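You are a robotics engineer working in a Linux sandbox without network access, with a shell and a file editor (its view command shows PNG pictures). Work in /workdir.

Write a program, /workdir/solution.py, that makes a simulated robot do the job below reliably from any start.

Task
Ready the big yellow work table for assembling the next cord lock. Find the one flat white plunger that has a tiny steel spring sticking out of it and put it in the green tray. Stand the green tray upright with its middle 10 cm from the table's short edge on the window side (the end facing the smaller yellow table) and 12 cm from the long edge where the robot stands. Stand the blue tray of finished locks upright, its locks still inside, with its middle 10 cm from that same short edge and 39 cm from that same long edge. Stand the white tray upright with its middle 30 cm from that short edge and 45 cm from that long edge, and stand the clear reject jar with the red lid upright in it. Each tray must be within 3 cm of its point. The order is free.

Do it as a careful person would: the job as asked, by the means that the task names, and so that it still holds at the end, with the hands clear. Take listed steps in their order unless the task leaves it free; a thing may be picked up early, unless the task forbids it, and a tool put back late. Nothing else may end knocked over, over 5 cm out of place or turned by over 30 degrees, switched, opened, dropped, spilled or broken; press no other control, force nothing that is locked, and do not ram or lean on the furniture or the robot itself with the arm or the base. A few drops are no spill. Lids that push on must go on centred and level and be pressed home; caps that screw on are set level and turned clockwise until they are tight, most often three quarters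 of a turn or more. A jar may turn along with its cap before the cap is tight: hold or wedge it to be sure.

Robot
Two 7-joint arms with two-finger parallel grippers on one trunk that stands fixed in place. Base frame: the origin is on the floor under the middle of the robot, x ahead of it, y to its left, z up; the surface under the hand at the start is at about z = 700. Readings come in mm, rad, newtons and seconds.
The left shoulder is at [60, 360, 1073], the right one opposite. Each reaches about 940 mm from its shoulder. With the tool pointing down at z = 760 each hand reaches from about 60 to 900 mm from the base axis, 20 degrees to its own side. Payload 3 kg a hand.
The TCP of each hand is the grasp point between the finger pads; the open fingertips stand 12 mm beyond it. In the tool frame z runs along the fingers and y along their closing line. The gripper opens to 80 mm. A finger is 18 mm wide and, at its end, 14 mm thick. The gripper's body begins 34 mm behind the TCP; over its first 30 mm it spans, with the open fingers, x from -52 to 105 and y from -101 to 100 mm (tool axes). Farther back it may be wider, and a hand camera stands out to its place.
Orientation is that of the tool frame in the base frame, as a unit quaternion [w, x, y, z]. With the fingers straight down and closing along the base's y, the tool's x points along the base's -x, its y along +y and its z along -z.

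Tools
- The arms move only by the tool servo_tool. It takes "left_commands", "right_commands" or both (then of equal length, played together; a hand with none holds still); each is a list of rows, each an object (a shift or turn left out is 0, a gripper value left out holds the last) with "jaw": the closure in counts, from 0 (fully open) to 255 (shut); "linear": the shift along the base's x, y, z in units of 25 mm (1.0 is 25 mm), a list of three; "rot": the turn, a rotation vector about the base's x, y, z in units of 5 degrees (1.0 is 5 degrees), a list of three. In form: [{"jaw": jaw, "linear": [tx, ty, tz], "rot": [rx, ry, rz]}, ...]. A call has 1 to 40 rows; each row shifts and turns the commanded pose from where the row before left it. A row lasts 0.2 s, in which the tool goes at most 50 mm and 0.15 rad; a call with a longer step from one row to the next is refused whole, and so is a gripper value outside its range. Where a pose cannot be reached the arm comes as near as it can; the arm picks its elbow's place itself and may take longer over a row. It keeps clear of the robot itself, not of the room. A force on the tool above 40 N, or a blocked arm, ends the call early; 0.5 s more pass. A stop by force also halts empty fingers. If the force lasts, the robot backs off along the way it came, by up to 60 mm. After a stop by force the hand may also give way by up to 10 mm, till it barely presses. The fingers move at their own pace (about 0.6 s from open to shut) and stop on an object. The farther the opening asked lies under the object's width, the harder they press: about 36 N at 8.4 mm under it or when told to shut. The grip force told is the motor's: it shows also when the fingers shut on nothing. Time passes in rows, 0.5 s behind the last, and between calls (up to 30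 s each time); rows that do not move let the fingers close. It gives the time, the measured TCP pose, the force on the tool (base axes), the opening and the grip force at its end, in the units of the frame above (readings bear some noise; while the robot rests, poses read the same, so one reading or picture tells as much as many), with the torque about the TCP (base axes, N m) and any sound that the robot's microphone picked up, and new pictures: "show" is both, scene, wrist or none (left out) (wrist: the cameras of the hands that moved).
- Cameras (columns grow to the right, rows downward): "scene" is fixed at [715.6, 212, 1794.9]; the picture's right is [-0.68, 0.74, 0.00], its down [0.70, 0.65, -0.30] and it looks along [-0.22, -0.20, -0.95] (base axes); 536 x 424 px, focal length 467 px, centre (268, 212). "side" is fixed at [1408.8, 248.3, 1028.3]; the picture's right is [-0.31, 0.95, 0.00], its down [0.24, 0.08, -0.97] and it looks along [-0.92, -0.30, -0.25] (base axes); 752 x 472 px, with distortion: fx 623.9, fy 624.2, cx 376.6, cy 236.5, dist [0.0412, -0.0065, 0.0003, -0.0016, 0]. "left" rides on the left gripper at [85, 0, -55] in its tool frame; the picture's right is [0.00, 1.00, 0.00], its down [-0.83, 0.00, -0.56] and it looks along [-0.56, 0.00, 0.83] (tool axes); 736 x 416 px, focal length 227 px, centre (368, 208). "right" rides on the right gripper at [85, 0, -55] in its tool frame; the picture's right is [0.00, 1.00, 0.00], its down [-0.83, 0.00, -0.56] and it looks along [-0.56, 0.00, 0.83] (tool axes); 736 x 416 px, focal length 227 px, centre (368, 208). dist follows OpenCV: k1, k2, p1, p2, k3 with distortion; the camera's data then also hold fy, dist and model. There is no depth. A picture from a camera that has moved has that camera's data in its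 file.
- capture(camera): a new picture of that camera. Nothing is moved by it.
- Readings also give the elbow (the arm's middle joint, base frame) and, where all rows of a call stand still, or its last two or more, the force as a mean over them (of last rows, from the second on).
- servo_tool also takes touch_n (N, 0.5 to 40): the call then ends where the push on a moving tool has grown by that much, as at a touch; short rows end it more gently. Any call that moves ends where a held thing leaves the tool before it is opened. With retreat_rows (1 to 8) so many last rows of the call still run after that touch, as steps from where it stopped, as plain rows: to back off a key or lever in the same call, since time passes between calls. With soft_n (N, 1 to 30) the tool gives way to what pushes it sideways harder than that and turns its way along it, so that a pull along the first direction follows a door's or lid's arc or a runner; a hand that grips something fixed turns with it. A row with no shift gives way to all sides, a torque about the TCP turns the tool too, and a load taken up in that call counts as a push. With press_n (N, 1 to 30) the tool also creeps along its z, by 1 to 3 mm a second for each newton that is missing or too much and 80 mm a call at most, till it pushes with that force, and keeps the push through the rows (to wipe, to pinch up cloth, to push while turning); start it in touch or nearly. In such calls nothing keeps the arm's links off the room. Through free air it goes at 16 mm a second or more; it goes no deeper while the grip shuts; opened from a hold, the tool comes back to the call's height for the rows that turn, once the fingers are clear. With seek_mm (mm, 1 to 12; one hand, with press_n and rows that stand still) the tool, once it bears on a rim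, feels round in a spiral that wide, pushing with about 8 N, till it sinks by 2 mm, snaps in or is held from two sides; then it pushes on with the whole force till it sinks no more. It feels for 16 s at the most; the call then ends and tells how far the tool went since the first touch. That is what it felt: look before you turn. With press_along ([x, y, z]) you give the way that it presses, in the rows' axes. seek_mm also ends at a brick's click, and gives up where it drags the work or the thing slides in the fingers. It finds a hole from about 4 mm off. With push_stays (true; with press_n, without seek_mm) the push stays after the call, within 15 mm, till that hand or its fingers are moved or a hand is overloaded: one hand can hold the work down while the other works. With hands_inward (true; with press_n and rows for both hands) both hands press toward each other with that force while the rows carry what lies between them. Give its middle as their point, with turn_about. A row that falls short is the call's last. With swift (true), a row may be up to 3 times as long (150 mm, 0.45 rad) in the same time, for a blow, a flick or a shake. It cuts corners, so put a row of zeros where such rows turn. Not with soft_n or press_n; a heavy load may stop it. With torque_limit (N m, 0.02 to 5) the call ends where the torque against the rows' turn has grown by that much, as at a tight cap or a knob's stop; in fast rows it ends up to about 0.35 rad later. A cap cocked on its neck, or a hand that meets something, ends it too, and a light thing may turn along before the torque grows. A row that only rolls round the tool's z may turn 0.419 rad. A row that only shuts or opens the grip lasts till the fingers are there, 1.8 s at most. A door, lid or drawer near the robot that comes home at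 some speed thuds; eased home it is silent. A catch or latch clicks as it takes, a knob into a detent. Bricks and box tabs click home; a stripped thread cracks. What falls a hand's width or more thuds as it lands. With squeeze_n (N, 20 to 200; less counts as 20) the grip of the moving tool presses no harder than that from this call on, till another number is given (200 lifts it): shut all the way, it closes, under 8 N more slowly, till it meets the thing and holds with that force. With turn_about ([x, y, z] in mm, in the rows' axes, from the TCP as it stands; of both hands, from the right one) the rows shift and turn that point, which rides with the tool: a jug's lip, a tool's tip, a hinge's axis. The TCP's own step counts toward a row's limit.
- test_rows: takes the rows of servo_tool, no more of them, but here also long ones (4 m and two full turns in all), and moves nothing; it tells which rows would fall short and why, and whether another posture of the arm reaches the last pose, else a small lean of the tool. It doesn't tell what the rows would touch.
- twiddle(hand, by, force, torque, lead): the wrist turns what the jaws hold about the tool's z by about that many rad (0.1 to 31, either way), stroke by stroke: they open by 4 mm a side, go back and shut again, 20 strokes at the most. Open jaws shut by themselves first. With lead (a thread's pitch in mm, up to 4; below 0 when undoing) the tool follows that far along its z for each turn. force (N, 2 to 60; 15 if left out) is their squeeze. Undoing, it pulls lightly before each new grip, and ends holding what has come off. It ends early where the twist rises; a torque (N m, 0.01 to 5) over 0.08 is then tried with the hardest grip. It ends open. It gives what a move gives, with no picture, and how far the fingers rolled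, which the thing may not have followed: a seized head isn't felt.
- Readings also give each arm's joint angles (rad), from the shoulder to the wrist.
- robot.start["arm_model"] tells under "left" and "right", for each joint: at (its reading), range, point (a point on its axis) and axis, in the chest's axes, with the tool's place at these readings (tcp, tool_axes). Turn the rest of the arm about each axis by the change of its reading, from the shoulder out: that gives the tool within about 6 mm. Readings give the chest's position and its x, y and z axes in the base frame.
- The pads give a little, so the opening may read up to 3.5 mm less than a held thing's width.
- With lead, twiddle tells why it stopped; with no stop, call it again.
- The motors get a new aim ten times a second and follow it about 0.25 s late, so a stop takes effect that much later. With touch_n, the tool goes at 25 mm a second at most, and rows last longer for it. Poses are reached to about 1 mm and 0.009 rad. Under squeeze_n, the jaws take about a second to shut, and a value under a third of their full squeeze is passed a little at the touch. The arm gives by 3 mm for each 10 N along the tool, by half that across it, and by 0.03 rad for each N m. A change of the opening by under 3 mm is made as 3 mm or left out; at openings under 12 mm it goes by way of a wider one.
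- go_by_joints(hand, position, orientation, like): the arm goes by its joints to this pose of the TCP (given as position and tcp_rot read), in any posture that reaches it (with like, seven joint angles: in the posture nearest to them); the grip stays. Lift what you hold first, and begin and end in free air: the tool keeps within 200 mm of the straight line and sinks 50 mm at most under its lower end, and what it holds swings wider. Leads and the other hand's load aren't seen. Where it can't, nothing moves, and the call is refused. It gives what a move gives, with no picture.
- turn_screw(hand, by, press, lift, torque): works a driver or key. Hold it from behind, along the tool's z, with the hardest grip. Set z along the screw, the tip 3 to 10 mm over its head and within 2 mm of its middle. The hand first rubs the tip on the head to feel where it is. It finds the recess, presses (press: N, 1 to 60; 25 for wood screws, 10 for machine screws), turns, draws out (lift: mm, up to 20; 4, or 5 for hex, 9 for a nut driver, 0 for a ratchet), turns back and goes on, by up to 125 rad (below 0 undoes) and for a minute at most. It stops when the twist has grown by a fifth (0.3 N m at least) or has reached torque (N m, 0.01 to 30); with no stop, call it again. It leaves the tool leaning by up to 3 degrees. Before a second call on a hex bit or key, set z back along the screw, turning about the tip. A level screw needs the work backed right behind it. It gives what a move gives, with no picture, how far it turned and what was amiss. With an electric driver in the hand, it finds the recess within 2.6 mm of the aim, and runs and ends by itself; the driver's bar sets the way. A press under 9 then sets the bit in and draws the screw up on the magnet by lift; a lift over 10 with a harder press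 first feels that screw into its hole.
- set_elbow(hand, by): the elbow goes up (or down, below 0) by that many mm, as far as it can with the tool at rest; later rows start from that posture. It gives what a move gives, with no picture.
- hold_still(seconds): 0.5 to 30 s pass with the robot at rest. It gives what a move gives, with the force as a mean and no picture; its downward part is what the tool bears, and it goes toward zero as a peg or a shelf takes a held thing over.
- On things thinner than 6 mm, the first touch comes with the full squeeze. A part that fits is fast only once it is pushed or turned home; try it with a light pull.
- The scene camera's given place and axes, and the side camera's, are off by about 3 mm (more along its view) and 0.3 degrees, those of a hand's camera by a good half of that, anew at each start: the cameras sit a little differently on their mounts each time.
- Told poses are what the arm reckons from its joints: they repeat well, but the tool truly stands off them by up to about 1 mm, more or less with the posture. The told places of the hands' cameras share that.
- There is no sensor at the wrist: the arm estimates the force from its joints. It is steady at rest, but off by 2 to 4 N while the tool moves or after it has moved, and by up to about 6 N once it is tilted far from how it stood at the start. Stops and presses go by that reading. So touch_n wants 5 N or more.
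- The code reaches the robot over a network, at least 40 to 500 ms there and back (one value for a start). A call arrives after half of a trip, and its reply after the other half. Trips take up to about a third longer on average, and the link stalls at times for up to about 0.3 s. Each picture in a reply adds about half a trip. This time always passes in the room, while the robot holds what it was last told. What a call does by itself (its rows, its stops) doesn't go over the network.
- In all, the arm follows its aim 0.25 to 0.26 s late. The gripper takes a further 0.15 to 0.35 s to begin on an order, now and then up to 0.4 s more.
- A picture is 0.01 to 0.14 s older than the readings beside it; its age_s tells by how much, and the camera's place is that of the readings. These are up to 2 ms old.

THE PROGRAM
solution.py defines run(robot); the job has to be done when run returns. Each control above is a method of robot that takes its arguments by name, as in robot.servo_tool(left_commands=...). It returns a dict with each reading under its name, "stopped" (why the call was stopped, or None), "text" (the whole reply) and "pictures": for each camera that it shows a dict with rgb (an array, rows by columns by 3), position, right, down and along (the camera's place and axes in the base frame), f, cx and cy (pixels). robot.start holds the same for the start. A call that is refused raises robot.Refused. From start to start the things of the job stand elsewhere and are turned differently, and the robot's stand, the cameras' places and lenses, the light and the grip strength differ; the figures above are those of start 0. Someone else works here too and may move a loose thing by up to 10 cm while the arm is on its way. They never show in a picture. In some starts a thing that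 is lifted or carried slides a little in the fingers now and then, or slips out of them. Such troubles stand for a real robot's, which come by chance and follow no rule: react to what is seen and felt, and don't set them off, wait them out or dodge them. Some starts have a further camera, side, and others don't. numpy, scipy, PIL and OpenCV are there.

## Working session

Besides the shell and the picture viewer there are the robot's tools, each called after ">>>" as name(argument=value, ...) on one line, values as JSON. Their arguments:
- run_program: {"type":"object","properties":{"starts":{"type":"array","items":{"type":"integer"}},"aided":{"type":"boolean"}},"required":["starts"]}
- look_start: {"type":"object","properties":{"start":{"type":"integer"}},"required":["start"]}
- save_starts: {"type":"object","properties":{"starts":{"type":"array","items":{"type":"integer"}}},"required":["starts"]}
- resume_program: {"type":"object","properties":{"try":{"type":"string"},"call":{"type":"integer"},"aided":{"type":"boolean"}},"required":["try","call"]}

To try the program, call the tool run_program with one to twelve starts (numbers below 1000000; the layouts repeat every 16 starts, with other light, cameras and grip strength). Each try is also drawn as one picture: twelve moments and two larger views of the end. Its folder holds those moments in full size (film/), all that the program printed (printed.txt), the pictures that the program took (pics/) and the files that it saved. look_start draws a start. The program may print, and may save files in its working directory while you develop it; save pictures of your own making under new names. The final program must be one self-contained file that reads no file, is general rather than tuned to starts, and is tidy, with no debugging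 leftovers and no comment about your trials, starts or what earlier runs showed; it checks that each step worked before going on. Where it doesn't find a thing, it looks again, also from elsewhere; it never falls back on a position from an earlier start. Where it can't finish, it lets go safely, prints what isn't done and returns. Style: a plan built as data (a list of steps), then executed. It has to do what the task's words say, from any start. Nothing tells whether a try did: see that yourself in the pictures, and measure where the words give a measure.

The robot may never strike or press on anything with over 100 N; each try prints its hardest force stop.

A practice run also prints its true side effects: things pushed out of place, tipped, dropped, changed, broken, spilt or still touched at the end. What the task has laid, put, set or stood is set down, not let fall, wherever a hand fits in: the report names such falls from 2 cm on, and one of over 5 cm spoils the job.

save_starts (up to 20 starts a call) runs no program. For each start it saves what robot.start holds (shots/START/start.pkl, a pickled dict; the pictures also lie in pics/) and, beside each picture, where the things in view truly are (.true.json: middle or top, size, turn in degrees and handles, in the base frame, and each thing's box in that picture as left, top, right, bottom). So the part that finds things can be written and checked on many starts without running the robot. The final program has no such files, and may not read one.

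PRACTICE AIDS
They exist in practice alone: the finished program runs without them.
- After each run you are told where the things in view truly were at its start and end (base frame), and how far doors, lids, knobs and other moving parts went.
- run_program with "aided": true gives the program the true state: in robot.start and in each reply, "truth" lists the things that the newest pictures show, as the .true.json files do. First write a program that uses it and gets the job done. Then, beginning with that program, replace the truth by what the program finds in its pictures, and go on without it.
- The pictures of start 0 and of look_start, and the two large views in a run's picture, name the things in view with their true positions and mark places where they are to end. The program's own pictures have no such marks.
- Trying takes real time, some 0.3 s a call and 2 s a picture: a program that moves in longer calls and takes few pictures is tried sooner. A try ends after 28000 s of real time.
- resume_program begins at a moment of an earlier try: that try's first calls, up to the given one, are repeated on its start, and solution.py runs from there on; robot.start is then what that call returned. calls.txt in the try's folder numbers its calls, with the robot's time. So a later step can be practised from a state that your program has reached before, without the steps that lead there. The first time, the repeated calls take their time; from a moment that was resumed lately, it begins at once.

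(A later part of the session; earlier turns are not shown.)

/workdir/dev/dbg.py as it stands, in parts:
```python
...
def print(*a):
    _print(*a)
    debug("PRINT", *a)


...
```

>>> run_program(starts=[200000,200001,200002,200011,200012,200013,200014,200015])

```text
start 200000: the program ran to its end; ended at 330 s after 179 calls; force stops 0; side effects: none; picture: runs/025_start200000/film.png
truly, at the start (base frame, mm): cord lock plunger with a spring on it middle [230.0, 166.0, 702.0], turned -65.0 degrees; pass tray top [672.0, 267.0, 704.0], turned -90.0 degrees; green parts tray middle [672.0, 267.0, 717.0], turned -90.0 degrees; assembly spot top [310.0, 200.0, 700.0], turned -90.0 degrees; blue parts tray middle [588.0, -210.0, 717.0], turned -170.0 degrees; yellow work table top [650.0, -20.0, 700.0], turned -90.0 degrees; white parts tray middle [884.0, -105.0, 715.0], turned -127.0 degrees; reject jar middle [745.0, -270.0, 744.0], turned 73.0 degrees; reject tray top [884.0, -105.0, 704.0], turned -127.0 degrees; finished cord lock middle [548.0, -194.0, 708.0], turned 12.0 degrees; cord lock button middle [547.0, -187.0, 708.0], slid to -0.0 (shut 0.0, open 3.0); cord lock button middle [557.0, -230.0, 708.0], slid to -0.0 (shut 0.0, open 3.0); finished cord lock middle [553.0, -235.0, 708.0], turned -36.0 degrees; cord lock button middle [579.0, -193.0, 708.0], slid to -0.0 (shut 0.0, open 3.0); finished cord lock middle [585.0, -190.0, 708.0], turned 117.0 degrees; finished cord lock middle [591.0, -232.0, 708.0], turned -154.0 degrees
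truly, at the end (base frame, mm): cord lock plunger with a spring on it middle [337.0, 279.0, 706.0], turned -91.0 degrees; pass tray top [336.0, 278.0, 704.0], turned -90.0 degrees; green parts tray middle [336.0, 278.0, 717.0], turned -90.0 degrees; assembly spot top [310.0, 200.0, 700.0], turned -90.0 degrees; blue parts tray middle [609.0, 280.0, 717.0], turned 180.0 degrees; yellow work table top [650.0, -20.0, 700.0], turned -90.0 degrees; white parts tray middle [668.0, 81.0, 715.0], turned -180.0 degrees; reject jar middle [669.0, 82.0, 748.0], turned 87.0 degrees; reject tray top [668.0, 81.0, 704.0], turned -180.0 degrees; parts scoop middle [350.0, -460.0, 716.0], turned -75.0 degrees; finished cord lock middle [340.0, -305.0, 704.0], turned -90.0 degrees; finished cord lock middle [400.0, -320.0, 704.0], turned -6.0 degrees; marker pen middle [280.0, -500.0, 709.0], turned -82.0 degrees; finished cord lock middle [375.0, -260.0, 704.0], turned -72.0 degrees; finished cord lock middle [315.0, -245.0, 704.0], turned -74.0 degrees; finished cord lock middle [350.0, -200.0, 704.0], turned 57.0 degrees
truly, parts that move: cord lock button slides from 0 (shut) to 3 (open) mm: -0 at the start, -0 to -0 on the way, -0 at the end; kitchen scale tare button slides from 0 (shut) to 2 (open) mm: -0 at the start, -0 to -0 on the way, -0 at the end
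plunger: it slipped out of the fingers
The table is ready.

start 200001: the program ran to its end; ended at 277 s after 162 calls; force stops 0; side effects: none; picture: runs/025_start200001/film.png
truly, at the start (base frame, mm): cord lock plunger with a spring on it middle [247.0, 16.0, 702.0], turned 39.0 degrees; pass tray top [655.0, 142.0, 704.0], turned -90.0 degrees; green parts tray middle [655.0, 142.0, 717.0], turned -90.0 degrees; assembly spot top [310.0, 150.0, 700.0], turned -90.0 degrees; blue parts tray middle [578.0, -145.0, 717.0], turned -73.0 degrees; yellow work table top [650.0, -70.0, 700.0], turned -90.0 degrees; white parts tray middle [814.0, -103.0, 715.0], turned 131.0 degrees; reject jar middle [640.0, -323.0, 744.0], turned -56.0 degrees; reject tray top [814.0, -103.0, 704.0], turned 131.0 degrees; jar lid middle [640.0, -323.0, 784.0], turned -56.0 degrees; cord lock button middle [560.0, -189.0, 708.0], slid to -0.0 (shut 0.0, open 3.0); finished cord lock middle [566.0, -187.0, 708.0], turned 108.0 degrees; cord lock button middle [562.0, -155.0, 708.0], slid to -0.0 (shut 0.0, open 3.0); finished cord lock middle [559.0, -150.0, 708.0], turned -146.0 degrees; cord lock button middle [602.0, -174.0, 708.0], slid to -0.0 (shut 0.0, open 3.0); finished cord lock middle [607.0, -177.0, 708.0], turned 61.0 degrees
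truly, at the end (base frame, mm): cord lock plunger with a spring on it middle [341.0, 232.0, 706.0], turned 75.0 degrees; pass tray top [341.0, 232.0, 704.0], turned -90.0 degrees; green parts tray middle [341.0, 232.0, 717.0], turned -90.0 degrees; assembly spot top [310.0, 150.0, 700.0], turned -90.0 degrees; blue parts tray middle [611.0, 232.0, 717.0], turned -90.0 degrees; yellow work table top [650.0, -70.0, 700.0], turned -90.0 degrees; white parts tray middle [670.0, 31.0, 715.0], turned -180.0 degrees; reject jar middle [674.0, 32.0, 748.0], turned -56.0 degrees; reject tray top [670.0, 31.0, 704.0], turned -180.0 degrees; finished cord lock middle [340.0, -355.0, 704.0], turned -90.0 degrees; cord lock button middle [346.0, -355.0, 704.0], slid to -0.0 (shut 0.0, open 3.0); finished cord lock middle [400.0, -370.0, 704.0], turned -6.0 degrees; cord lock button middle [401.0, -364.0, 704.0], slid to -0.0 (shut 0.0, open 3.0); finished cord lock middle [375.0, -310.0, 704.0], turned -72.0 degrees; finished cord lock middle [315.0, -295.0, 704.0], turned -74.0 degrees; cord lock button middle [321.0, -293.0, 704.0], slid to -0.0 (shut 0.0, open 3.0)
truly, parts that move: cord lock button slides from 0 (shut) to 3 (open) mm: -0 at the start, -0 to -0 on the way, -0 at the end; kitchen scale tare button slides from 0 (shut) to 2 (open) mm: -0 at the start, -0 to -0 on the way, -0 at the end
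white tray: the fingers shut to 0.0 mm, so they do not hold the white tray
The table is ready.

start 200002: the program ran to its end; ended at 260 s after 147 calls; force stops 0; side effects: none; picture: runs/025_start200002/film.png
truly, at the start (base frame, mm): cord lock plunger with a spring on it middle [248.0, 31.0, 702.0], turned -101.0 degrees; pass tray top [678.0, 143.0, 704.0], turned -90.0 degrees; green parts tray middle [678.0, 143.0, 717.0], turned -90.0 degrees; assembly spot top [310.0, 150.0, 700.0], turned -90.0 degrees; blue parts tray middle [578.0, -172.0, 717.0], turned 33.0 degrees; yellow work table top [650.0, -70.0, 700.0], turned -90.0 degrees; white parts tray middle [825.0, 26.0, 715.0], turned -25.0 degrees; reject jar middle [642.0, -329.0, 744.0], turned 94.0 degrees; reject tray top [825.0, 26.0, 704.0], turned -25.0 degrees; jar lid middle [642.0, -329.0, 784.0], turned 94.0 degrees; cord lock button middle [625.0, -177.0, 708.0], slid to -0.0 (shut 0.0, open 3.0); finished cord lock middle [621.0, -172.0, 708.0], turned -146.0 degrees; cord lock button middle [592.0, -184.0, 708.0], slid to -0.0 (shut 0.0, open 3.0); finished cord lock middle [588.0, -189.0, 708.0], turned -40.0 degrees; cord lock button middle [599.0, -142.0, 708.0], slid to -0.0 (shut 0.0, open 3.0); finished cord lock middle [601.0, -135.0, 708.0], turned 167.0 degrees
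truly, at the end (base frame, mm): cord lock plunger with a spring on it middle [339.0, 235.0, 706.0], turned -106.0 degrees; pass tray top [338.0, 233.0, 704.0], turned -90.0 degrees; green parts tray middle [338.0, 233.0, 717.0], turned -90.0 degrees; assembly spot top [310.0, 150.0, 700.0], turned -90.0 degrees; blue parts tray middle [611.0, 233.0, 717.0], turned 90.0 degrees; yellow work table top [650.0, -70.0, 700.0], turned -90.0 degrees; white parts tray middle [668.0, 31.0, 715.0], turned 0.0 degrees; reject jar middle [667.0, 34.0, 748.0], turned 95.0 degrees; reject tray top [668.0, 31.0, 704.0], turned 0.0 degrees; finished cord lock middle [340.0, -355.0, 704.0], turned -90.0 degrees; finished cord lock middle [400.0, -370.0, 704.0], turned -6.0 degrees; finished cord lock middle [375.0, -310.0, 704.0], turned -72.0 degrees; finished cord lock middle [315.0, -295.0, 704.0], turned -74.0 degrees; parts scoop middle [350.0, -510.0, 716.0], turned -75.0 degrees; finished cord lock middle [350.0, -250.0, 704.0], turned 57.0 degrees; finished cord lock middle [410.0, -265.0, 704.0], turned 145.0 degrees
truly, parts that move: cord lock button slides from 0 (shut) to 3 (open) mm: -0 at the start, -0 to -0 on the way, -0 at the end; kitchen scale tare button slides from 0 (shut) to 2 (open) mm: -0 at the start, -0 to -0 on the way, -0 at the end
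The table is ready.

start 200011: the program ran to its end; ended at 248 s after 149 calls; force stops 0; side effects: none; picture: runs/025_start200011/film.png
truly, at the start (base frame, mm): cord lock plunger with a spring on it middle [303.0, 107.0, 702.0], turned -26.0 degrees; pass tray top [680.0, 140.0, 704.0], turned -90.0 degrees; green parts tray middle [680.0, 140.0, 717.0], turned -90.0 degrees; assembly spot top [360.0, 200.0, 700.0], turned -90.0 degrees; blue parts tray middle [645.0, -114.0, 717.0], turned 126.0 degrees; yellow work table top [700.0, -20.0, 700.0], turned -90.0 degrees; white parts tray middle [870.0, -138.0, 715.0], turned 69.0 degrees; reject jar middle [760.0, -272.0, 744.0], turned 142.0 degrees; reject tray top [870.0, -138.0, 704.0], turned 69.0 degrees; finished cord lock middle [460.0, -215.0, 704.0], turned 145.0 degrees; cord lock button middle [456.0, -220.0, 704.0], slid to -0.0 (shut 0.0, open 3.0); cord lock plunger middle [424.0, 168.0, 702.0], turned -36.0 degrees; cord lock plunger middle [444.0, 162.0, 702.0], turned 94.0 degrees; cord lock plunger middle [395.0, 168.0, 702.0], turned -49.0 degrees; cord lock plunger middle [458.0, 159.0, 702.0], turned 98.0 degrees; cord lock button middle [431.0, -258.0, 704.0], slid to -0.0 (shut 0.0, open 3.0)
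truly, at the end (base frame, mm): cord lock plunger with a spring on it middle [394.0, 279.0, 706.0], turned 45.0 degrees; pass tray top [391.0, 281.0, 704.0], turned -90.0 degrees; green parts tray middle [391.0, 281.0, 717.0], turned -90.0 degrees; assembly spot top [360.0, 200.0, 700.0], turned -90.0 degrees; blue parts tray middle [661.0, 281.0, 717.0], turned 90.0 degrees; yellow work table top [700.0, -20.0, 700.0], turned -90.0 degrees; white parts tray middle [720.0, 83.0, 715.0], turned 90.0 degrees; reject jar middle [723.0, 82.0, 748.0], turned 157.0 degrees; reject tray top [720.0, 83.0, 704.0], turned 90.0 degrees; parts scoop middle [400.0, -460.0, 716.0], turned -75.0 degrees; finished cord lock middle [390.0, -305.0, 704.0], turned -90.0 degrees; marker pen middle [330.0, -500.0, 709.0], turned -82.0 degrees; finished cord lock middle [450.0, -320.0, 704.0], turned -6.0 degrees; cord lock button middle [451.0, -314.0, 704.0], slid to -0.0 (shut 0.0, open 3.0); finished cord lock middle [365.0, -245.0, 704.0], turned -74.0 degrees; finished cord lock middle [425.0, -260.0, 704.0], turned -72.0 degrees
truly, parts that move: cord lock button slides from 0 (shut) to 3 (open) mm: -0 at the start, -0 to -0 on the way, -0 at the end; kitchen scale tare button slides from 0 (shut) to 2 (open) mm: -0 at the start, -0 to -0 on the way, -0 at the end
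The table is ready.

start 200012: the program ran to its end; ended at 434 s after 203 calls; force stops 0; side effects: lock was pushed out of place; lock was pushed out of place; picture: runs/025_start200012/film.png
truly, at the start (base frame, mm): cord lock plunger with a spring on it middle [377.0, 142.0, 702.0], turned -20.0 degrees; pass tray top [607.0, -28.0, 704.0], turned -90.0 degrees; green parts tray middle [607.0, -28.0, 717.0], turned -90.0 degrees; assembly spot top [310.0, 150.0, 700.0], turned -90.0 degrees; blue parts tray middle [603.0, -289.0, 717.0], turned 3.0 degrees; yellow work table top [650.0, -70.0, 700.0], turned -90.0 degrees; white parts tray middle [788.0, -57.0, 715.0], turned 39.0 degrees; reject jar middle [635.0, -156.0, 744.0], turned 72.0 degrees; reject tray top [788.0, -57.0, 704.0], turned 39.0 degrees; jar lid middle [635.0, -156.0, 784.0], turned 72.0 degrees; cord lock button middle [637.0, -273.0, 708.0], slid to -0.0 (shut 0.0, open 3.0); finished cord lock middle [641.0, -269.0, 708.0], turned 137.0 degrees; finished cord lock middle [640.0, -311.0, 708.0], turned -176.0 degrees; finished cord lock middle [603.0, -266.0, 708.0], turned 18.0 degrees; cord lock button middle [601.0, -260.0, 708.0], slid to -0.0 (shut 0.0, open 3.0); cord lock button middle [641.0, -317.0, 708.0], slid to -0.0 (shut 0.0, open 3.0)
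truly, at the end (base frame, mm): cord lock plunger with a spring on it middle [343.0, 235.0, 706.0], turned -31.0 degrees; pass tray top [342.0, 234.0, 704.0], turned -90.0 degrees; green parts tray middle [342.0, 234.0, 717.0], turned -90.0 degrees; assembly spot top [310.0, 150.0, 700.0], turned -90.0 degrees; blue parts tray middle [610.0, 231.0, 717.0], turned 90.0 degrees; yellow work table top [650.0, -70.0, 700.0], turned -90.0 degrees; white parts tray middle [671.0, 37.0, 715.0], turned 90.0 degrees; reject jar middle [671.0, 38.0, 748.0], turned 87.0 degrees; reject tray top [671.0, 37.0, 704.0], turned 90.0 degrees; finished cord lock middle [340.0, -355.0, 704.0], turned -90.0 degrees; cord lock button middle [346.0, -355.0, 704.0], slid to -0.0 (shut 0.0, open 3.0); finished cord lock middle [400.0, -370.0, 704.0], turned -6.0 degrees; cord lock button middle [401.0, -364.0, 704.0], slid to -0.0 (shut 0.0, open 3.0); finished cord lock middle [375.0, -310.0, 704.0], turned -72.0 degrees; finished cord lock middle [315.0, -295.0, 704.0], turned -74.0 degrees; cord lock button middle [321.0, -293.0, 704.0], slid to -0.0 (shut 0.0, open 3.0)
truly, parts that move: cord lock button slides from 0 (shut) to 3 (open) mm: -0 at the start, -0 to -0 on the way, -0 at the end; kitchen scale tare button slides from 0 (shut) to 2 (open) mm: -0 at the start, -0 to -0 on the way, -0 at the end
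plunger: it slipped out of the fingers
The table is ready.

start 200013: the program ran to its end; ended at 299 s after 169 calls; force stops 0; side effects: none; picture: runs/025_start200013/film.png
truly, at the start (base frame, mm): cord lock plunger with a spring on it middle [294.0, 67.0, 702.0], turned 113.0 degrees; pass tray top [651.0, 254.0, 704.0], turned -90.0 degrees; green parts tray middle [651.0, 254.0, 717.0], turned -90.0 degrees; assembly spot top [310.0, 150.0, 700.0], turned -90.0 degrees; blue parts tray middle [538.0, -284.0, 717.0], turned 7.0 degrees; yellow work table top [650.0, -70.0, 700.0], turned -90.0 degrees; white parts tray middle [734.0, -38.0, 715.0], turned 113.0 degrees; reject jar middle [722.0, -365.0, 744.0], turned 76.0 degrees; reject tray top [734.0, -38.0, 704.0], turned 113.0 degrees; jar lid middle [722.0, -365.0, 784.0], turned 76.0 degrees; finished cord lock middle [574.0, -260.0, 708.0], turned 142.0 degrees; cord lock button middle [570.0, -265.0, 708.0], slid to -0.0 (shut 0.0, open 3.0); cord lock button middle [534.0, -255.0, 708.0], slid to -0.0 (shut 0.0, open 3.0); finished cord lock middle [536.0, -261.0, 708.0], turned 23.0 degrees; finished cord lock middle [577.0, -302.0, 708.0], turned -171.0 degrees; cord lock button middle [578.0, -309.0, 708.0], slid to -0.0 (shut 0.0, open 3.0)
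truly, at the end (base frame, mm): cord lock plunger with a spring on it middle [344.0, 234.0, 706.0], turned 90.0 degrees; pass tray top [341.0, 233.0, 704.0], turned -90.0 degrees; green parts tray middle [341.0, 233.0, 717.0], turned -90.0 degrees; assembly spot top [310.0, 150.0, 700.0], turned -90.0 degrees; blue parts tray middle [610.0, 233.0, 717.0], turned 0.0 degrees; yellow work table top [650.0, -70.0, 700.0], turned -90.0 degrees; white parts tray middle [670.0, 34.0, 715.0], turned -180.0 degrees; reject jar middle [669.0, 34.0, 748.0], turned 76.0 degrees; reject tray top [670.0, 34.0, 704.0], turned -180.0 degrees; finished cord lock middle [340.0, -355.0, 704.0], turned -90.0 degrees; finished cord lock middle [400.0, -370.0, 704.0], turned -6.0 degrees; cord lock button middle [401.0, -364.0, 704.0], slid to -0.0 (shut 0.0, open 3.0); finished cord lock middle [375.0, -310.0, 704.0], turned -72.0 degrees; finished cord lock middle [315.0, -295.0, 704.0], turned -74.0 degrees; cord lock button middle [321.0, -293.0, 704.0], slid to -0.0 (shut 0.0, open 3.0); parts scoop middle [350.0, -510.0, 716.0], turned -75.0 degrees
truly, parts that move: cord lock button slides from 0 (shut) to 3 (open) mm: -0 at the start, -0 to -0 on the way, -0 at the end; kitchen scale tare button slides from 0 (shut) to 2 (open) mm: -0 at the start, -0 to -0 on the way, -0 at the end
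The table is ready.

start 200014: the program ran to its end; ended at 328 s after 169 calls; force stops 1, the hardest at 40 N; side effects: none; picture: runs/025_start200014/film.png
truly, at the start (base frame, mm): cord lock plunger with a spring on it middle [308.0, 87.0, 702.0], turned 35.0 degrees; pass tray top [713.0, 218.0, 704.0], turned -90.0 degrees; green parts tray middle [713.0, 218.0, 717.0], turned -90.0 degrees; assembly spot top [310.0, 200.0, 700.0], turned -90.0 degrees; blue parts tray middle [520.0, -271.0, 717.0], turned 173.0 degrees; yellow work table top [650.0, -20.0, 700.0], turned -90.0 degrees; white parts tray middle [699.0, -111.0, 715.0], turned -4.0 degrees; reject jar middle [705.0, -251.0, 744.0], turned 166.0 degrees; reject tray top [699.0, -111.0, 704.0], turned -4.0 degrees; jar lid middle [705.0, -251.0, 784.0], turned 166.0 degrees; finished cord lock middle [523.0, -251.0, 708.0], turned 100.0 degrees; cord lock button middle [487.0, -237.0, 708.0], slid to -0.0 (shut 0.0, open 3.0); cord lock button middle [517.0, -253.0, 708.0], slid to -0.0 (shut 0.0, open 3.0); finished cord lock middle [560.0, -259.0, 708.0], turned 99.0 degrees; cord lock button middle [554.0, -260.0, 708.0], slid to -0.0 (shut 0.0, open 3.0); finished cord lock middle [487.0, -243.0, 708.0], turned -5.0 degrees
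truly, at the end (base frame, mm): cord lock plunger with a spring on it middle [340.0, 279.0, 706.0], turned -179.0 degrees; pass tray top [339.0, 280.0, 704.0], turned 0.0 degrees; green parts tray middle [339.0, 280.0, 717.0], turned 0.0 degrees; assembly spot top [310.0, 200.0, 700.0], turned -90.0 degrees; blue parts tray middle [609.0, 280.0, 717.0], turned 180.0 degrees; yellow work table top [650.0, -20.0, 700.0], turned -90.0 degrees; white parts tray middle [669.0, 81.0, 715.0], turned 90.0 degrees; reject jar middle [671.0, 81.0, 748.0], turned 165.0 degrees; reject tray top [669.0, 81.0, 704.0], turned 90.0 degrees; parts scoop middle [350.0, -460.0, 716.0], turned -75.0 degrees; finished cord lock middle [340.0, -305.0, 704.0], turned -90.0 degrees; cord lock button middle [346.0, -305.0, 704.0], slid to -0.0 (shut 0.0, open 3.0); finished cord lock middle [400.0, -320.0, 704.0], turned -6.0 degrees; marker pen middle [280.0, -500.0, 709.0], turned -82.0 degrees; finished cord lock middle [375.0, -260.0, 704.0], turned -72.0 degrees; finished cord lock middle [315.0, -245.0, 704.0], turned -74.0 degrees
truly, parts that move: cord lock button slides from 0 (shut) to 3 (open) mm: -0 at the start, -0 to -0 on the way, -0 at the end; kitchen scale tare button slides from 0 (shut) to 2 (open) mm: -0 at the start, -0 to -0 on the way, -0 at the end
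The table is ready.

start 200015: the program ran to its end; ended at 305 s after 178 calls; force stops 1, the hardest at 40 N; side effects: none; picture: runs/025_start200015/film.png
truly, at the start (base frame, mm): cord lock plunger with a spring on it middle [249.0, 207.0, 702.0], turned 47.0 degrees; pass tray top [694.0, 277.0, 704.0], turned -90.0 degrees; green parts tray middle [694.0, 277.0, 717.0], turned -90.0 degrees; assembly spot top [310.0, 200.0, 700.0], turned -90.0 degrees; blue parts tray middle [602.0, -286.0, 717.0], turned 178.0 degrees; yellow work table top [650.0, -20.0, 700.0], turned -90.0 degrees; white parts tray middle [892.0, -138.0, 715.0], turned -117.0 degrees; reject jar middle [612.0, -75.0, 744.0], turned -159.0 degrees; reject tray top [892.0, -138.0, 704.0], turned -117.0 degrees; jar lid middle [612.0, -75.0, 784.0], turned -159.0 degrees; cord lock button middle [566.0, -255.0, 708.0], slid to -0.0 (shut 0.0, open 3.0); finished cord lock middle [566.0, -261.0, 708.0], turned -1.0 degrees; cord lock button middle [597.0, -268.0, 708.0], slid to -0.0 (shut 0.0, open 3.0); finished cord lock middle [603.0, -266.0, 708.0], turned 105.0 degrees; cord lock button middle [635.0, -272.0, 708.0], slid to -0.0 (shut 0.0, open 3.0); finished cord lock middle [641.0, -271.0, 708.0], turned 104.0 degrees
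truly, at the end (base frame, mm): cord lock plunger with a spring on it middle [336.0, 285.0, 706.0], turned -31.0 degrees; pass tray top [337.0, 286.0, 704.0], turned 180.0 degrees; green parts tray middle [337.0, 286.0, 717.0], turned 180.0 degrees; assembly spot top [310.0, 200.0, 700.0], turned -90.0 degrees; blue parts tray middle [609.0, 286.0, 717.0], turned -105.0 degrees; yellow work table top [650.0, -20.0, 700.0], turned -90.0 degrees; white parts tray middle [667.0, 86.0, 715.0], turned -151.0 degrees; reject jar middle [666.0, 89.0, 748.0], turned -173.0 degrees; reject tray top [667.0, 86.0, 704.0], turned -151.0 degrees; parts scoop middle [350.0, -460.0, 716.0], turned -75.0 degrees; finished cord lock middle [340.0, -305.0, 704.0], turned -90.0 degrees; finished cord lock middle [400.0, -320.0, 704.0], turned -6.0 degrees; marker pen middle [280.0, -500.0, 709.0], turned -82.0 degrees; finished cord lock middle [375.0, -260.0, 704.0], turned -72.0 degrees; finished cord lock middle [315.0, -245.0, 704.0], turned -74.0 degrees; finished cord lock middle [350.0, -200.0, 704.0], turned 57.0 degrees
truly, parts that move: cord lock button slides from 0 (shut) to 3 (open) mm: -0 at the start, -0 to -0 on the way, -0 at the end; kitchen scale tare button slides from 0 (shut) to 2 (open) mm: -0 at the start, -0 to -0 on the way, -0 at the end
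The table is ready.
```

View /workdir/runs/025_start200012/film.png

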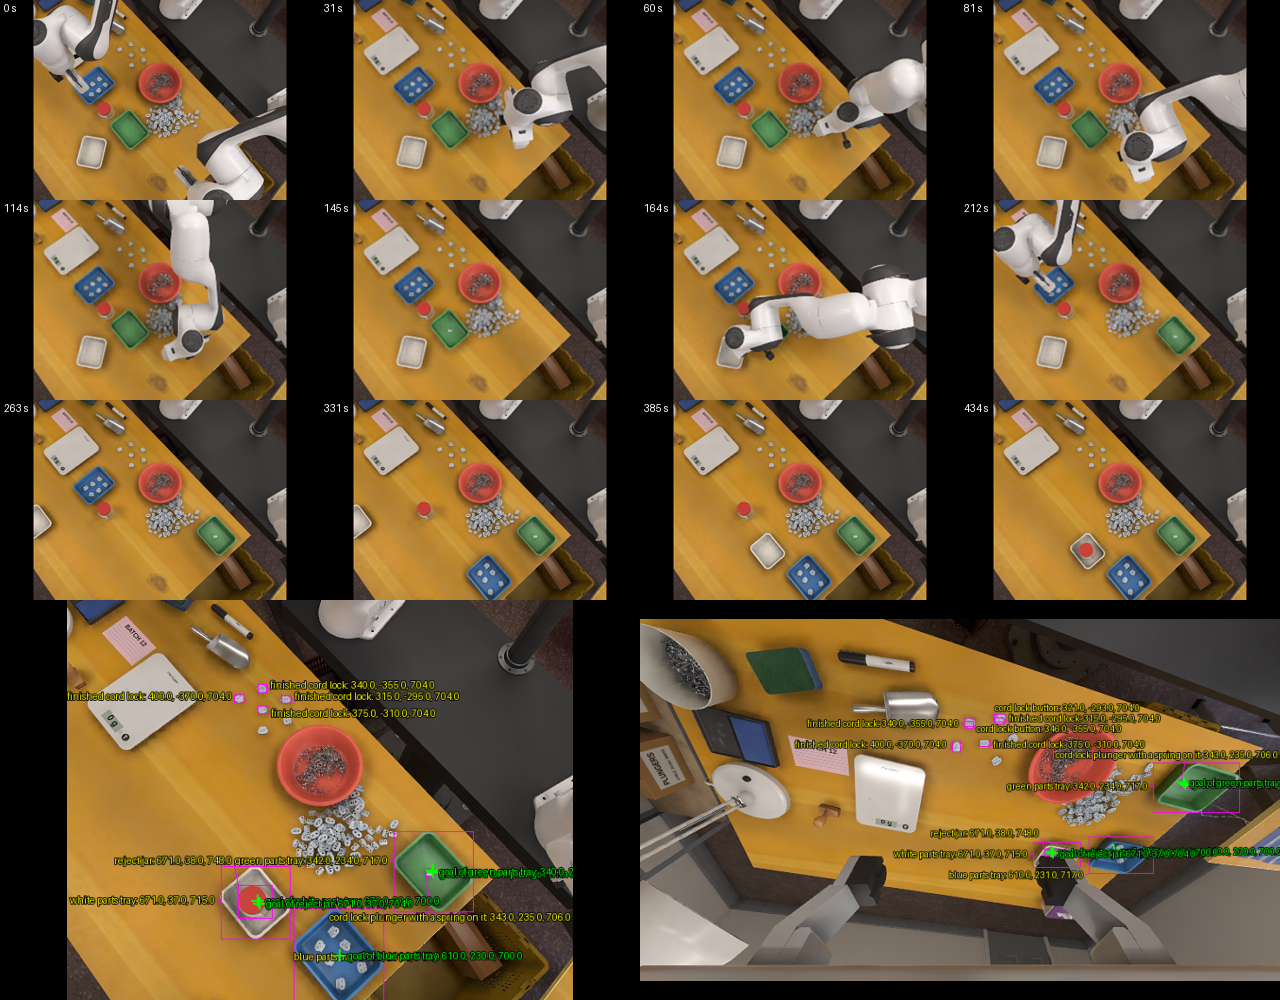

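```bash
cd /workdir; cp solution.py dev/good_v6_final.py; ls runs/025_start200012/pics/*.png | xargs -n1 basename | tr '\n' ' '; echo; awk '{printf "%s:%s:%s ", $1,$2,substr($4,1,3)}' runs/025_start200012/calls.txt
```

```text
000_left.png 000_right.png 000_scene.png 000_side.png 006_scene.png 007_left.png 008_right.png 013_left.png 023_left.png 040_scene.png 041_left.png 042_right.png 047_left.png 058_right.png 070_right.png 081_right.png 085_scene.png 086_left.png 087_right.png 092_left.png 111_left.png 114_scene.png 115_left.png 116_right.png 120_right.png 128_right.png 145_scene.png 146_left.png 147_right.png 153_right.png 174_left.png 177_scene.png 178_left.png 179_right.png 184_right.png 202_right.png 205_scene.png 206_left.png 207_right.png 211_right.png 220_right.png 229_right.png 233_scene.png 234_left.png 235_right.png 
1:2.6:go_ 2:3.9:ser 3:7.0:go_ 4:8.3:ser 5:8.7:cap 6:9.3:cap 7:9.8:cap 8:12.8:tes 9:15.4:go_ 10:16.7:ser 11:17.1:cap 12:31.3:ser 13:33.9:go_ 14:35.2:ser 15:35.5:tes 16:47.8:tes 17:50.2:go_ 18:52.5:ser 19:52.9:cap 20:54.6:ser 21:55.9:ser 22:57.2:ser 23:59.9:ser 24:61.0:ser 25:62.5:ser 26:64.3:ser 27:67.2:ser 28:68.9:ser 29:70.6:ser 30:73.4:go_ 31:75.3:ser 32:75.6:cap 33:76.2:cap 34:76.8:cap 35:78.3:tes 36:81.3:go_ 37:82.6:ser 38:82.9:cap 39:90.4:ser 40:93.3:go_ 41:94.6:ser 42:95.0:tes 43:100.2:tes 44:103.9:go_ 45:106.2:ser 46:106.6:cap 47:108.1:ser 48:109.3:ser 49:110.6:ser 50:113.7:ser 51:114.8:ser 52:116.2:ser 53:117.5:ser 54:121.4:ser 55:124.0:ser 56:124.4:cap 57:125.8:ser 58:130.6:ser 59:132.1:ser 60:133.8:ser 61:134.2:tes 62:135.8:ser 63:137.6:go_ 64:139.6:ser 65:140.0:cap 66:143.9:go_ 67:145.2:ser 68:145.6:cap 69:146.1:cap 70:146.7:cap 71:151.0:tes 72:155.0:go_ 73:156.8:ser 74:157.2:cap 75:158.5:ser 76:160.2:ser 77:163.8:ser 78:165.3:ser 79:167.2:ser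 80:176.1:ser 81:177.2:ser 82:178.2:ser 83:180.9:ser 84:182.4:ser 85:184.1:ser 86:184.5:tes 87:186.2:ser 88:188.6:go_ 89:190.6:ser 90:191.0:cap 91:193.7:go_ 92:195.0:ser 93:195.3:cap 94:195.9:cap 95:196.4:cap 96:198.0:tes 97:201.1:go_ 98:202.4:ser 99:202.8:cap 100:212.2:tes 101:220.9:tes 102:226.5:tes 103:229.2:go_ 104:231.4:ser 105:231.8:cap 106:233.2:ser 107:234.8:ser 108:238.5:ser 109:240.0:ser 110:241.2:ser 111:247.1:ser 112:248.2:ser 113:249.7:ser 114:251.6:ser 115:253.2:ser 116:254.9:ser 117:256.6:ser 118:260.6:go_ 119:262.4:ser 120:262.8:cap 121:263.4:cap 122:263.9:cap 123:270.1:tes 124:277.2:tes 125:279.9:go_ 126:281.6:ser 127:282.0:cap 128:283.3:ser 129:284.8:ser 130:288.5:ser 131:290.0:ser 132:291.3:ser 133:300.2:ser 134:305.5:ser 135:306.6:ser 136:308.1:ser 137:309.9:ser 138:311.3:ser 139:313.0:ser 140:314.7:ser 141:318.7:go_ 142:320.8:ser 143:321.1:tes 144:324.3:go_ 145:325.6:ser 146:326.0:cap 147:329.5:go_ 148:330.8:ser 149:331.1:cap 150:331.7:cap 151:332.3:cap 152:335.2:tes 153:336.9:tes 154:340.9:go_ 155:343.3:ser 156:343.6:cap 157:345.0:ser 158:346.9:ser 159:350.6:ser 160:351.9:ser 161:353.1:ser 162:362.0:ser 163:364.7:ser 164:365.8:ser 165:369.0:ser 166:370.5:ser 167:372.2:ser 168:372.6:tes 169:374.2:ser 170:376.4:go_ 171:378.3:ser 172:378.7:cap 173:383.0:go_ 174:384.2:ser 175:384.6:cap 176:385.2:cap 177:385.7:cap 178:391.0:tes 179:394.3:go_ 180:395.6:ser 181:396.0:cap 182:397.4:ser 183:398.9:ser 184:404.0:ser 185:406.0:ser 186:407.3:ser 187:410.0:ser 188:412.5:ser 189:412.9:cap 190:414.2:ser 191:419.2:ser 192:420.5:ser 193:422.2:ser 194:422.5:tes 195:423.9:ser 196:425.2:go_ 197:426.5:ser 198:426.9:cap 199:431.2:go_ 200:432.5:ser 201:432.9:cap 202:433.4:cap 203:434.0:cap 
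```

```bash
cd /workdir; cat dev/mont.py; python3 - <<'EOF'
import cv2,numpy as np,json
d='runs/025_start200012/pics/'
ims=[]
for n in ['120_right','153_right','174_left']:
    im=cv2.imread(d+n+'.png'); ims.append(im[:, 150:590])
top=np.hstack(ims)
ims=[]
for n,(x,y) in [('000_scene',(135,180)),('145_scene',(135,180)),('177_scene',(290,365))]:
    im=cv2.imread(d+n+'.png'); ims.append(cv2.resize(im[y-55:y+55,x-55:x+55],(440,440),interpolation=cv2.INTER_CUBIC))
cv2.imwrite('dev/v.png',np.vstack([top,np.hstack(ims)]))
EOF
```

```text
import cv2,numpy as np,sys
def mont(fs,cols,scale=1.0,out='/workdir/dev/v.png'):
    a=[]
    for f in fs:
        im=cv2.imread(f) if isinstance(f,str) else f
        c=np.zeros((416,736,3),np.uint8); s=min(416/im.shape[0],736/im.shape[1]); im=cv2.resize(im,None,fx=s,fy=s,interpolation=cv2.INTER_AREA if s<1 else cv2.INTER_CUBIC)
        c[:im.shape[0],:im.shape[1]]=im[:416,:736]
        if isinstance(f,str): cv2.putText(c,f.split('/')[-1],(5,20),0,0.7,(255,255,255),2)
        a.append(cv2.resize(c,None,fx=scale,fy=scale,interpolation=cv2.INTER_AREA))
    while len(a)%cols:a.append(a[0]*0)
    cv2.imwrite(out,np.vstack([np.hstack(a[i:i+cols]) for i in range(0,len(a),cols)]))
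if __name__=='__main__': mont(sys.argv[3:],int(sys.argv[1]),float(sys.argv[2]))
```

View /workdir/dev/v.png

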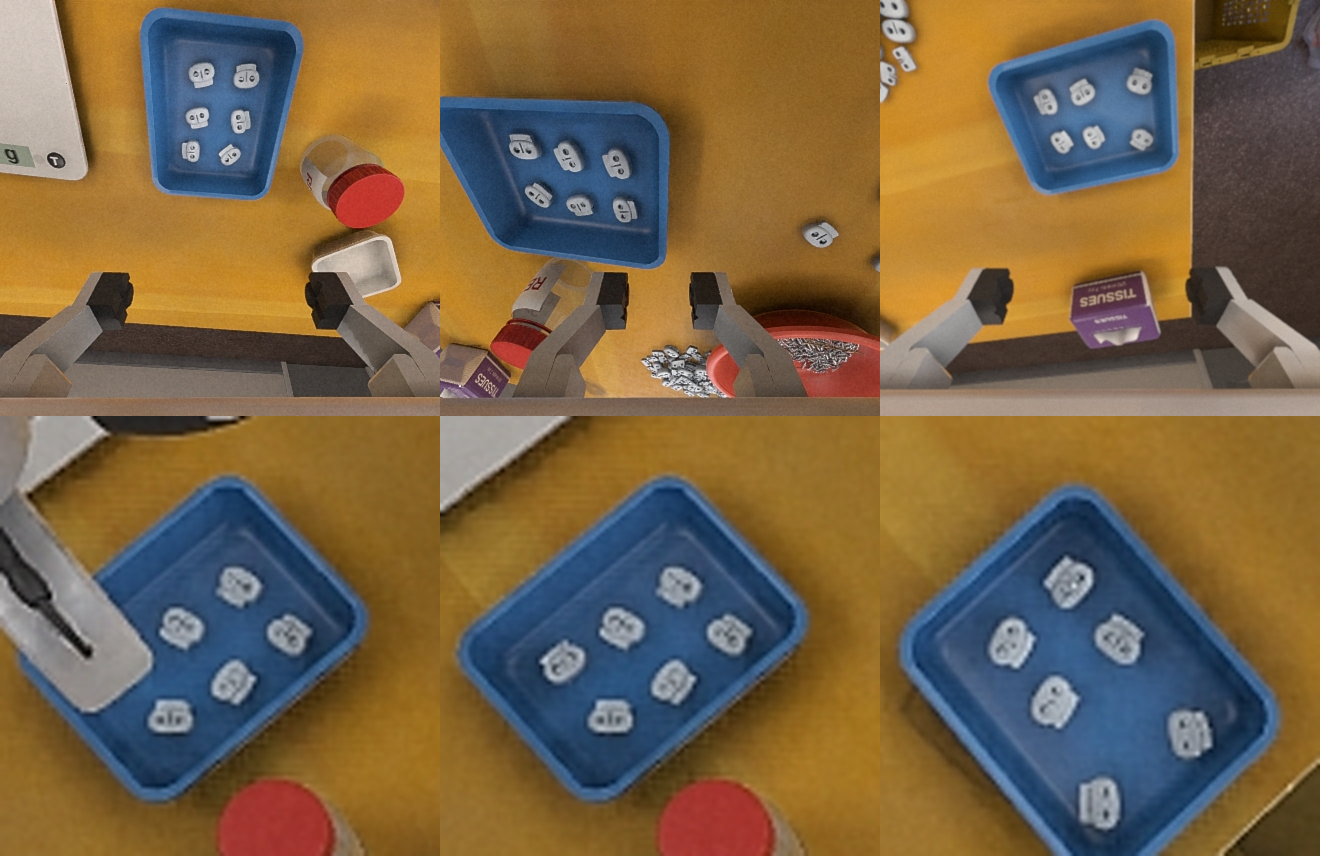

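```bash
cd /workdir; cat > solution.py <<'EOF'
def run(robot):
    s = robot.start
    print({k: s[k] for k in s if k.startswith("right_") and "joint" not in k}, s["stopped"])
    r = robot.capture(camera="right")
    for t in r.get("truth", []):
        if ("blue" in t["name"] or t["name"] == "finished cord lock") and t["centre"][0] > 480:
            print(t["name"], t["centre"], t.get("yaw"), t.get("tilt"))
EOF
```

```text
(no output)
```

>>> resume_program(try="025_start200012", call=133, aided=true)

```text
start 200012: the program ran to its end; ended at 301 s after 1 calls; force stops 0; side effects: done tray is still touched; picture: runs/026_start200012/film.png
truly, at the start (base frame, mm): cord lock plunger with a spring on it middle [377.0, 142.0, 702.0], turned -20.0 degrees; pass tray top [607.0, -28.0, 704.0], turned -90.0 degrees; green parts tray middle [607.0, -28.0, 717.0], turned -90.0 degrees; assembly spot top [310.0, 150.0, 700.0], turned -90.0 degrees; blue parts tray middle [603.0, -289.0, 717.0], turned 3.0 degrees; yellow work table top [650.0, -70.0, 700.0], turned -90.0 degrees; white parts tray middle [788.0, -57.0, 715.0], turned 39.0 degrees; reject jar middle [635.0, -156.0, 744.0], turned 72.0 degrees; reject tray top [788.0, -57.0, 704.0], turned 39.0 degrees; jar lid middle [635.0, -156.0, 784.0], turned 72.0 degrees; cord lock button middle [637.0, -273.0, 708.0], slid to -0.0 (shut 0.0, open 3.0); finished cord lock middle [641.0, -269.0, 708.0], turned 137.0 degrees; finished cord lock middle [640.0, -311.0, 708.0], turned -176.0 degrees; finished cord lock middle [603.0, -266.0, 708.0], turned 18.0 degrees; cord lock button middle [601.0, -260.0, 708.0], slid to -0.0 (shut 0.0, open 3.0); cord lock button middle [641.0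, -317.0, 708.0], slid to -0.0 (shut 0.0, open 3.0)
truly, at the end (base frame, mm): cord lock plunger with a spring on it middle [343.0, 235.0, 706.0], turned -31.0 degrees; pass tray top [342.0, 234.0, 704.0], turned -90.0 degrees; green parts tray middle [342.0, 234.0, 717.0], turned -90.0 degrees; assembly spot top [310.0, 150.0, 700.0], turned -90.0 degrees; blue parts tray middle [767.0, 14.0, 718.0], turned 90.0 degrees; yellow work table top [650.0, -70.0, 700.0], turned -90.0 degrees; white parts tray middle [898.0, -324.0, 715.0], turned 90.0 degrees; reject jar middle [635.0, -156.0, 744.0], turned 72.0 degrees; reject tray top [898.0, -324.0, 704.0], turned 90.0 degrees; finished cord lock middle [783.0, -24.0, 708.0], turned 17.0 degrees; cord lock button middle [743.0, -29.0, 708.0], slid to -0.0 (shut 0.0, open 3.0); cord lock button middle [781.0, -18.0, 708.0], slid to -0.0 (shut 0.0, open 3.0); finished cord lock middle [742.0, -23.0, 708.0], turned -173.0 degrees; finished cord lock middle [787.0, 12.0, 708.0], turned 17.0 degrees; finished cord lock middle [744.0, 15.0, 708.0], turned 105.0 degrees; cord lock button middle [738.0, 13.0, 708.0], slid to -0.0 (shut 0.0, open 3.0)
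truly, parts that move: cord lock button slides from 0 (shut) to 3 (open) mm: -0 at the start, -0 to -0 on the way, -0 at the end; kitchen scale tare button slides from 0 (shut) to 2 (open) mm: -0 at the start, -0 to -0 on the way, -0 at the end
{'right_position': [766.3, -61.6, 741.3], 'right_tcp_rot': [-0.091, 0.996, -0.004, 0.001], 'right_contact_force': [-0.4, -1.3, -0.2], 'right_moment': [0.12, -0.07, -0.08], 'right_width': 2.1, 'right_finger_force': 23.5, 'right_elbow': [380.9, -311.9, 1110.9]} None
blue parts tray [767.0, 14.0, 718.0] 90.0 0
finished cord lock [783.0, -24.0, 708.0] 17.0 0
finished cord lock [742.0, -23.0, 708.0] -173.0 0
finished cord lock [787.0, 12.0, 708.0] 17.0 0
finished cord lock [744.0, 15.0, 708.0] 105.0 0
```

>>> resume_program(try="025_start200012", call=134, aided=true)

```text
start 200012: the program ran to its end; ended at 306 s after 1 calls; force stops 0; side effects: done tray is still touched; picture: runs/027_start200012/film.png
truly, at the start (base frame, mm): cord lock plunger with a spring on it middle [377.0, 142.0, 702.0], turned -20.0 degrees; pass tray top [607.0, -28.0, 704.0], turned -90.0 degrees; green parts tray middle [607.0, -28.0, 717.0], turned -90.0 degrees; assembly spot top [310.0, 150.0, 700.0], turned -90.0 degrees; blue parts tray middle [603.0, -289.0, 717.0], turned 3.0 degrees; yellow work table top [650.0, -70.0, 700.0], turned -90.0 degrees; white parts tray middle [788.0, -57.0, 715.0], turned 39.0 degrees; reject jar middle [635.0, -156.0, 744.0], turned 72.0 degrees; reject tray top [788.0, -57.0, 704.0], turned 39.0 degrees; jar lid middle [635.0, -156.0, 784.0], turned 72.0 degrees; cord lock button middle [637.0, -273.0, 708.0], slid to -0.0 (shut 0.0, open 3.0); finished cord lock middle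 [641.0, -269.0, 708.0], turned 137.0 degrees; finished cord lock middle [640.0, -311.0, 708.0], turned -176.0 degrees; finished cord lock middle [603.0, -266.0, 708.0], turned 18.0 degrees; cord lock button middle [601.0, -260.0, 708.0], slid to -0.0 (shut 0.0, open 3.0); cord lock button middle [641.0, -317.0, 708.0], slid to -0.0 (shut 0.0, open 3.0)
truly, at the end (base frame, mm): cord lock plunger with a spring on it middle [343.0, 235.0, 706.0], turned -31.0 degrees; pass tray top [342.0, 234.0, 704.0], turned -90.0 degrees; green parts tray middle [342.0, 234.0, 717.0], turned -90.0 degrees; assembly spot top [310.0, 150.0, 700.0], turned -90.0 degrees; blue parts tray middle [612.0, 239.0, 718.0], turned 90.0 degrees; yellow work table top [650.0, -70.0, 700.0], turned -90.0 degrees; white parts tray middle [898.0, -324.0, 715.0], turned 90.0 degrees; reject jar middle [635.0, -156.0, 744.0], turned 72.0 degrees; reject tray top [898.0, -324.0, 704.0], turned 90.0 degrees; finished cord lock middle [628.0, 201.0, 708.0], turned 17.0 degrees; cord lock button middle [588.0, 196.0, 708.0], slid to -0.0 (shut 0.0, open 3.0); cord lock button middle [627.0, 207.0, 708.0], slid to -0.0 (shut 0.0, open 3.0); finished cord lock middle [587.0, 203.0, 708.0], turned -173.0 degrees; finished cord lock middle [632.0, 237.0, 708.0], turned 17.0 degrees; finished cord lock middle [589.0, 240.0, 708.0], turned 105.0 degrees; cord lock button middle [583.0, 239.0, 708.0], slid to -0.0 (shut 0.0, open 3.0)
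truly, parts that move: cord lock button slides from 0 (shut) to 3 (open) mm: -0 at the start, -0 to -0 on the way, -0 at the end
{'right_position': [611.9, 164.2, 741.0], 'right_tcp_rot': [-0.091, 0.996, -0.004, 0.001], 'right_contact_force': [0.4, -1.4, 0.8], 'right_moment': [0.24, -0.16, 0.02], 'right_width': 2.1, 'right_finger_force': 23.5, 'right_elbow': [343.9, -206.9, 1125.9]} None
blue parts tray [612.0, 239.0, 718.0] 90.0 0
finished cord lock [628.0, 201.0, 708.0] 17.0 0
finished cord lock [587.0, 203.0, 708.0] -173.0 0
finished cord lock [632.0, 237.0, 708.0] 17.0 0
finished cord lock [589.0, 240.0, 708.0] 105.0 0
```

```bash
cd /workdir; python3 dev/mont.py 2 0.9 $(ls runs/026_start200012/pics/*right.png | tail -1) $(ls runs/027_start200012/pics/*right.png | tail -1); grep -h "^shut\|^set down" runs/023_start30*/log.txt | awk '{printf "%s %.1f %s | ", $1, ($1=="shut"?$2:$3), $4} END {print ""}' | cut -c1-2500
```

```text
shut 16.8  | set 4.4 16.8 | shut 2.8  | set 4.1 2.8 | shut 63.0  | set 4.2 63.0 | shut 2.4  | set 3.7 2.4 | shut 2.8  | set 17.3 1.8 | shut 63.0  | set 22.4 53.9 | shut 62.6  | set 37.1 53.5 | shut 63.0  | set 4.2 63.0 | shut 16.8  | set 4.3 16.8 | shut 2.4  | set 4.2 2.4 | shut 2.4  | set 3.3 2.4 | shut 2.4  | set 4.8 2.4 | shut 62.3  | set 3.5 62.3 | shut 16.7  | set 4.5 16.7 | shut 2.8  | set 3.2 2.8 | shut 2.5  | set 3.9 2.5 | shut 2.8  | set 15.4 1.9 | shut 62.0  | set 2.6 62.0 | shut 16.5  | set 3.9 16.5 | shut 2.7  | set 3.4 2.7 | shut 3.0  | set 4.1 3.0 | shut 2.2  | set 14.9 1.9 | shut 3.0  | set 3.5 3.0 | shut 61.6  | set 2.8 61.6 | shut 16.6  | set 4.2 16.6 | shut 2.6  | set 4.1 2.6 | shut 2.9  | set 5.0 2.9 | shut 2.6  | set 4.0 2.6 | shut 2.9  | set 4.4 2.9 | shut 61.1  | set 4.1 61.1 | shut 16.7  | set 5.9 16.7 | shut 2.9  | set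 3.6 2.9 | shut 2.4  | set 3.0 2.4 | shut 2.9  | set 4.0 2.9 | shut 61.2  | set 3.2 61.2 | shut 16.7  | set 4.1 16.7 | shut 2.8  | set 3.8 2.8 | shut 2.5  | set 4.3 2.5 | shut 2.9  | set 3.6 2.9 | shut 62.3  | set 3.2 62.3 | shut 16.6  | set 4.6 16.6 | shut 3.0  | set 3.7 3.0 | shut 2.6  | set 3.8 2.6 | shut 3.0  | set 4.6 3.0 | shut 61.4  | set 2.4 61.4 | shut 16.5  | shut 16.5  | set 4.9 16.5 | shut 2.3  | set 3.6 2.3 | shut 2.3  | set 3.4 2.3 | shut 3.0  | set 15.7 1.7 | shut 62.7  | set 4.2 62.7 | shut 16.6  | set 4.7 16.6 | shut 2.9  | set 4.4 2.9 | shut 2.6  | set 3.8 2.6 | shut 2.9  | set 3.3 2.9 | shut 63.0  | set 4.0 63.0 | shut 16.8  | set 4.6 16.8 | shut 2.9  | set 3.0 2.9 | shut 63.0  | set 3.2 63.0 | shut 2.5  | set 3.2 2.5 | shut 2.9  | set 4.7 2.9 | shut 61.6  | set 4.1 61.6 | shut 16.7  | set 4.1 16.7 | shut 2.7  | set 3.3 2.7 | shut 2.7  | set 3.7 2.7 | shut 3.0  | set 3.5 3.0 | shut 61.2  | set 4.5 61.2 | 
```

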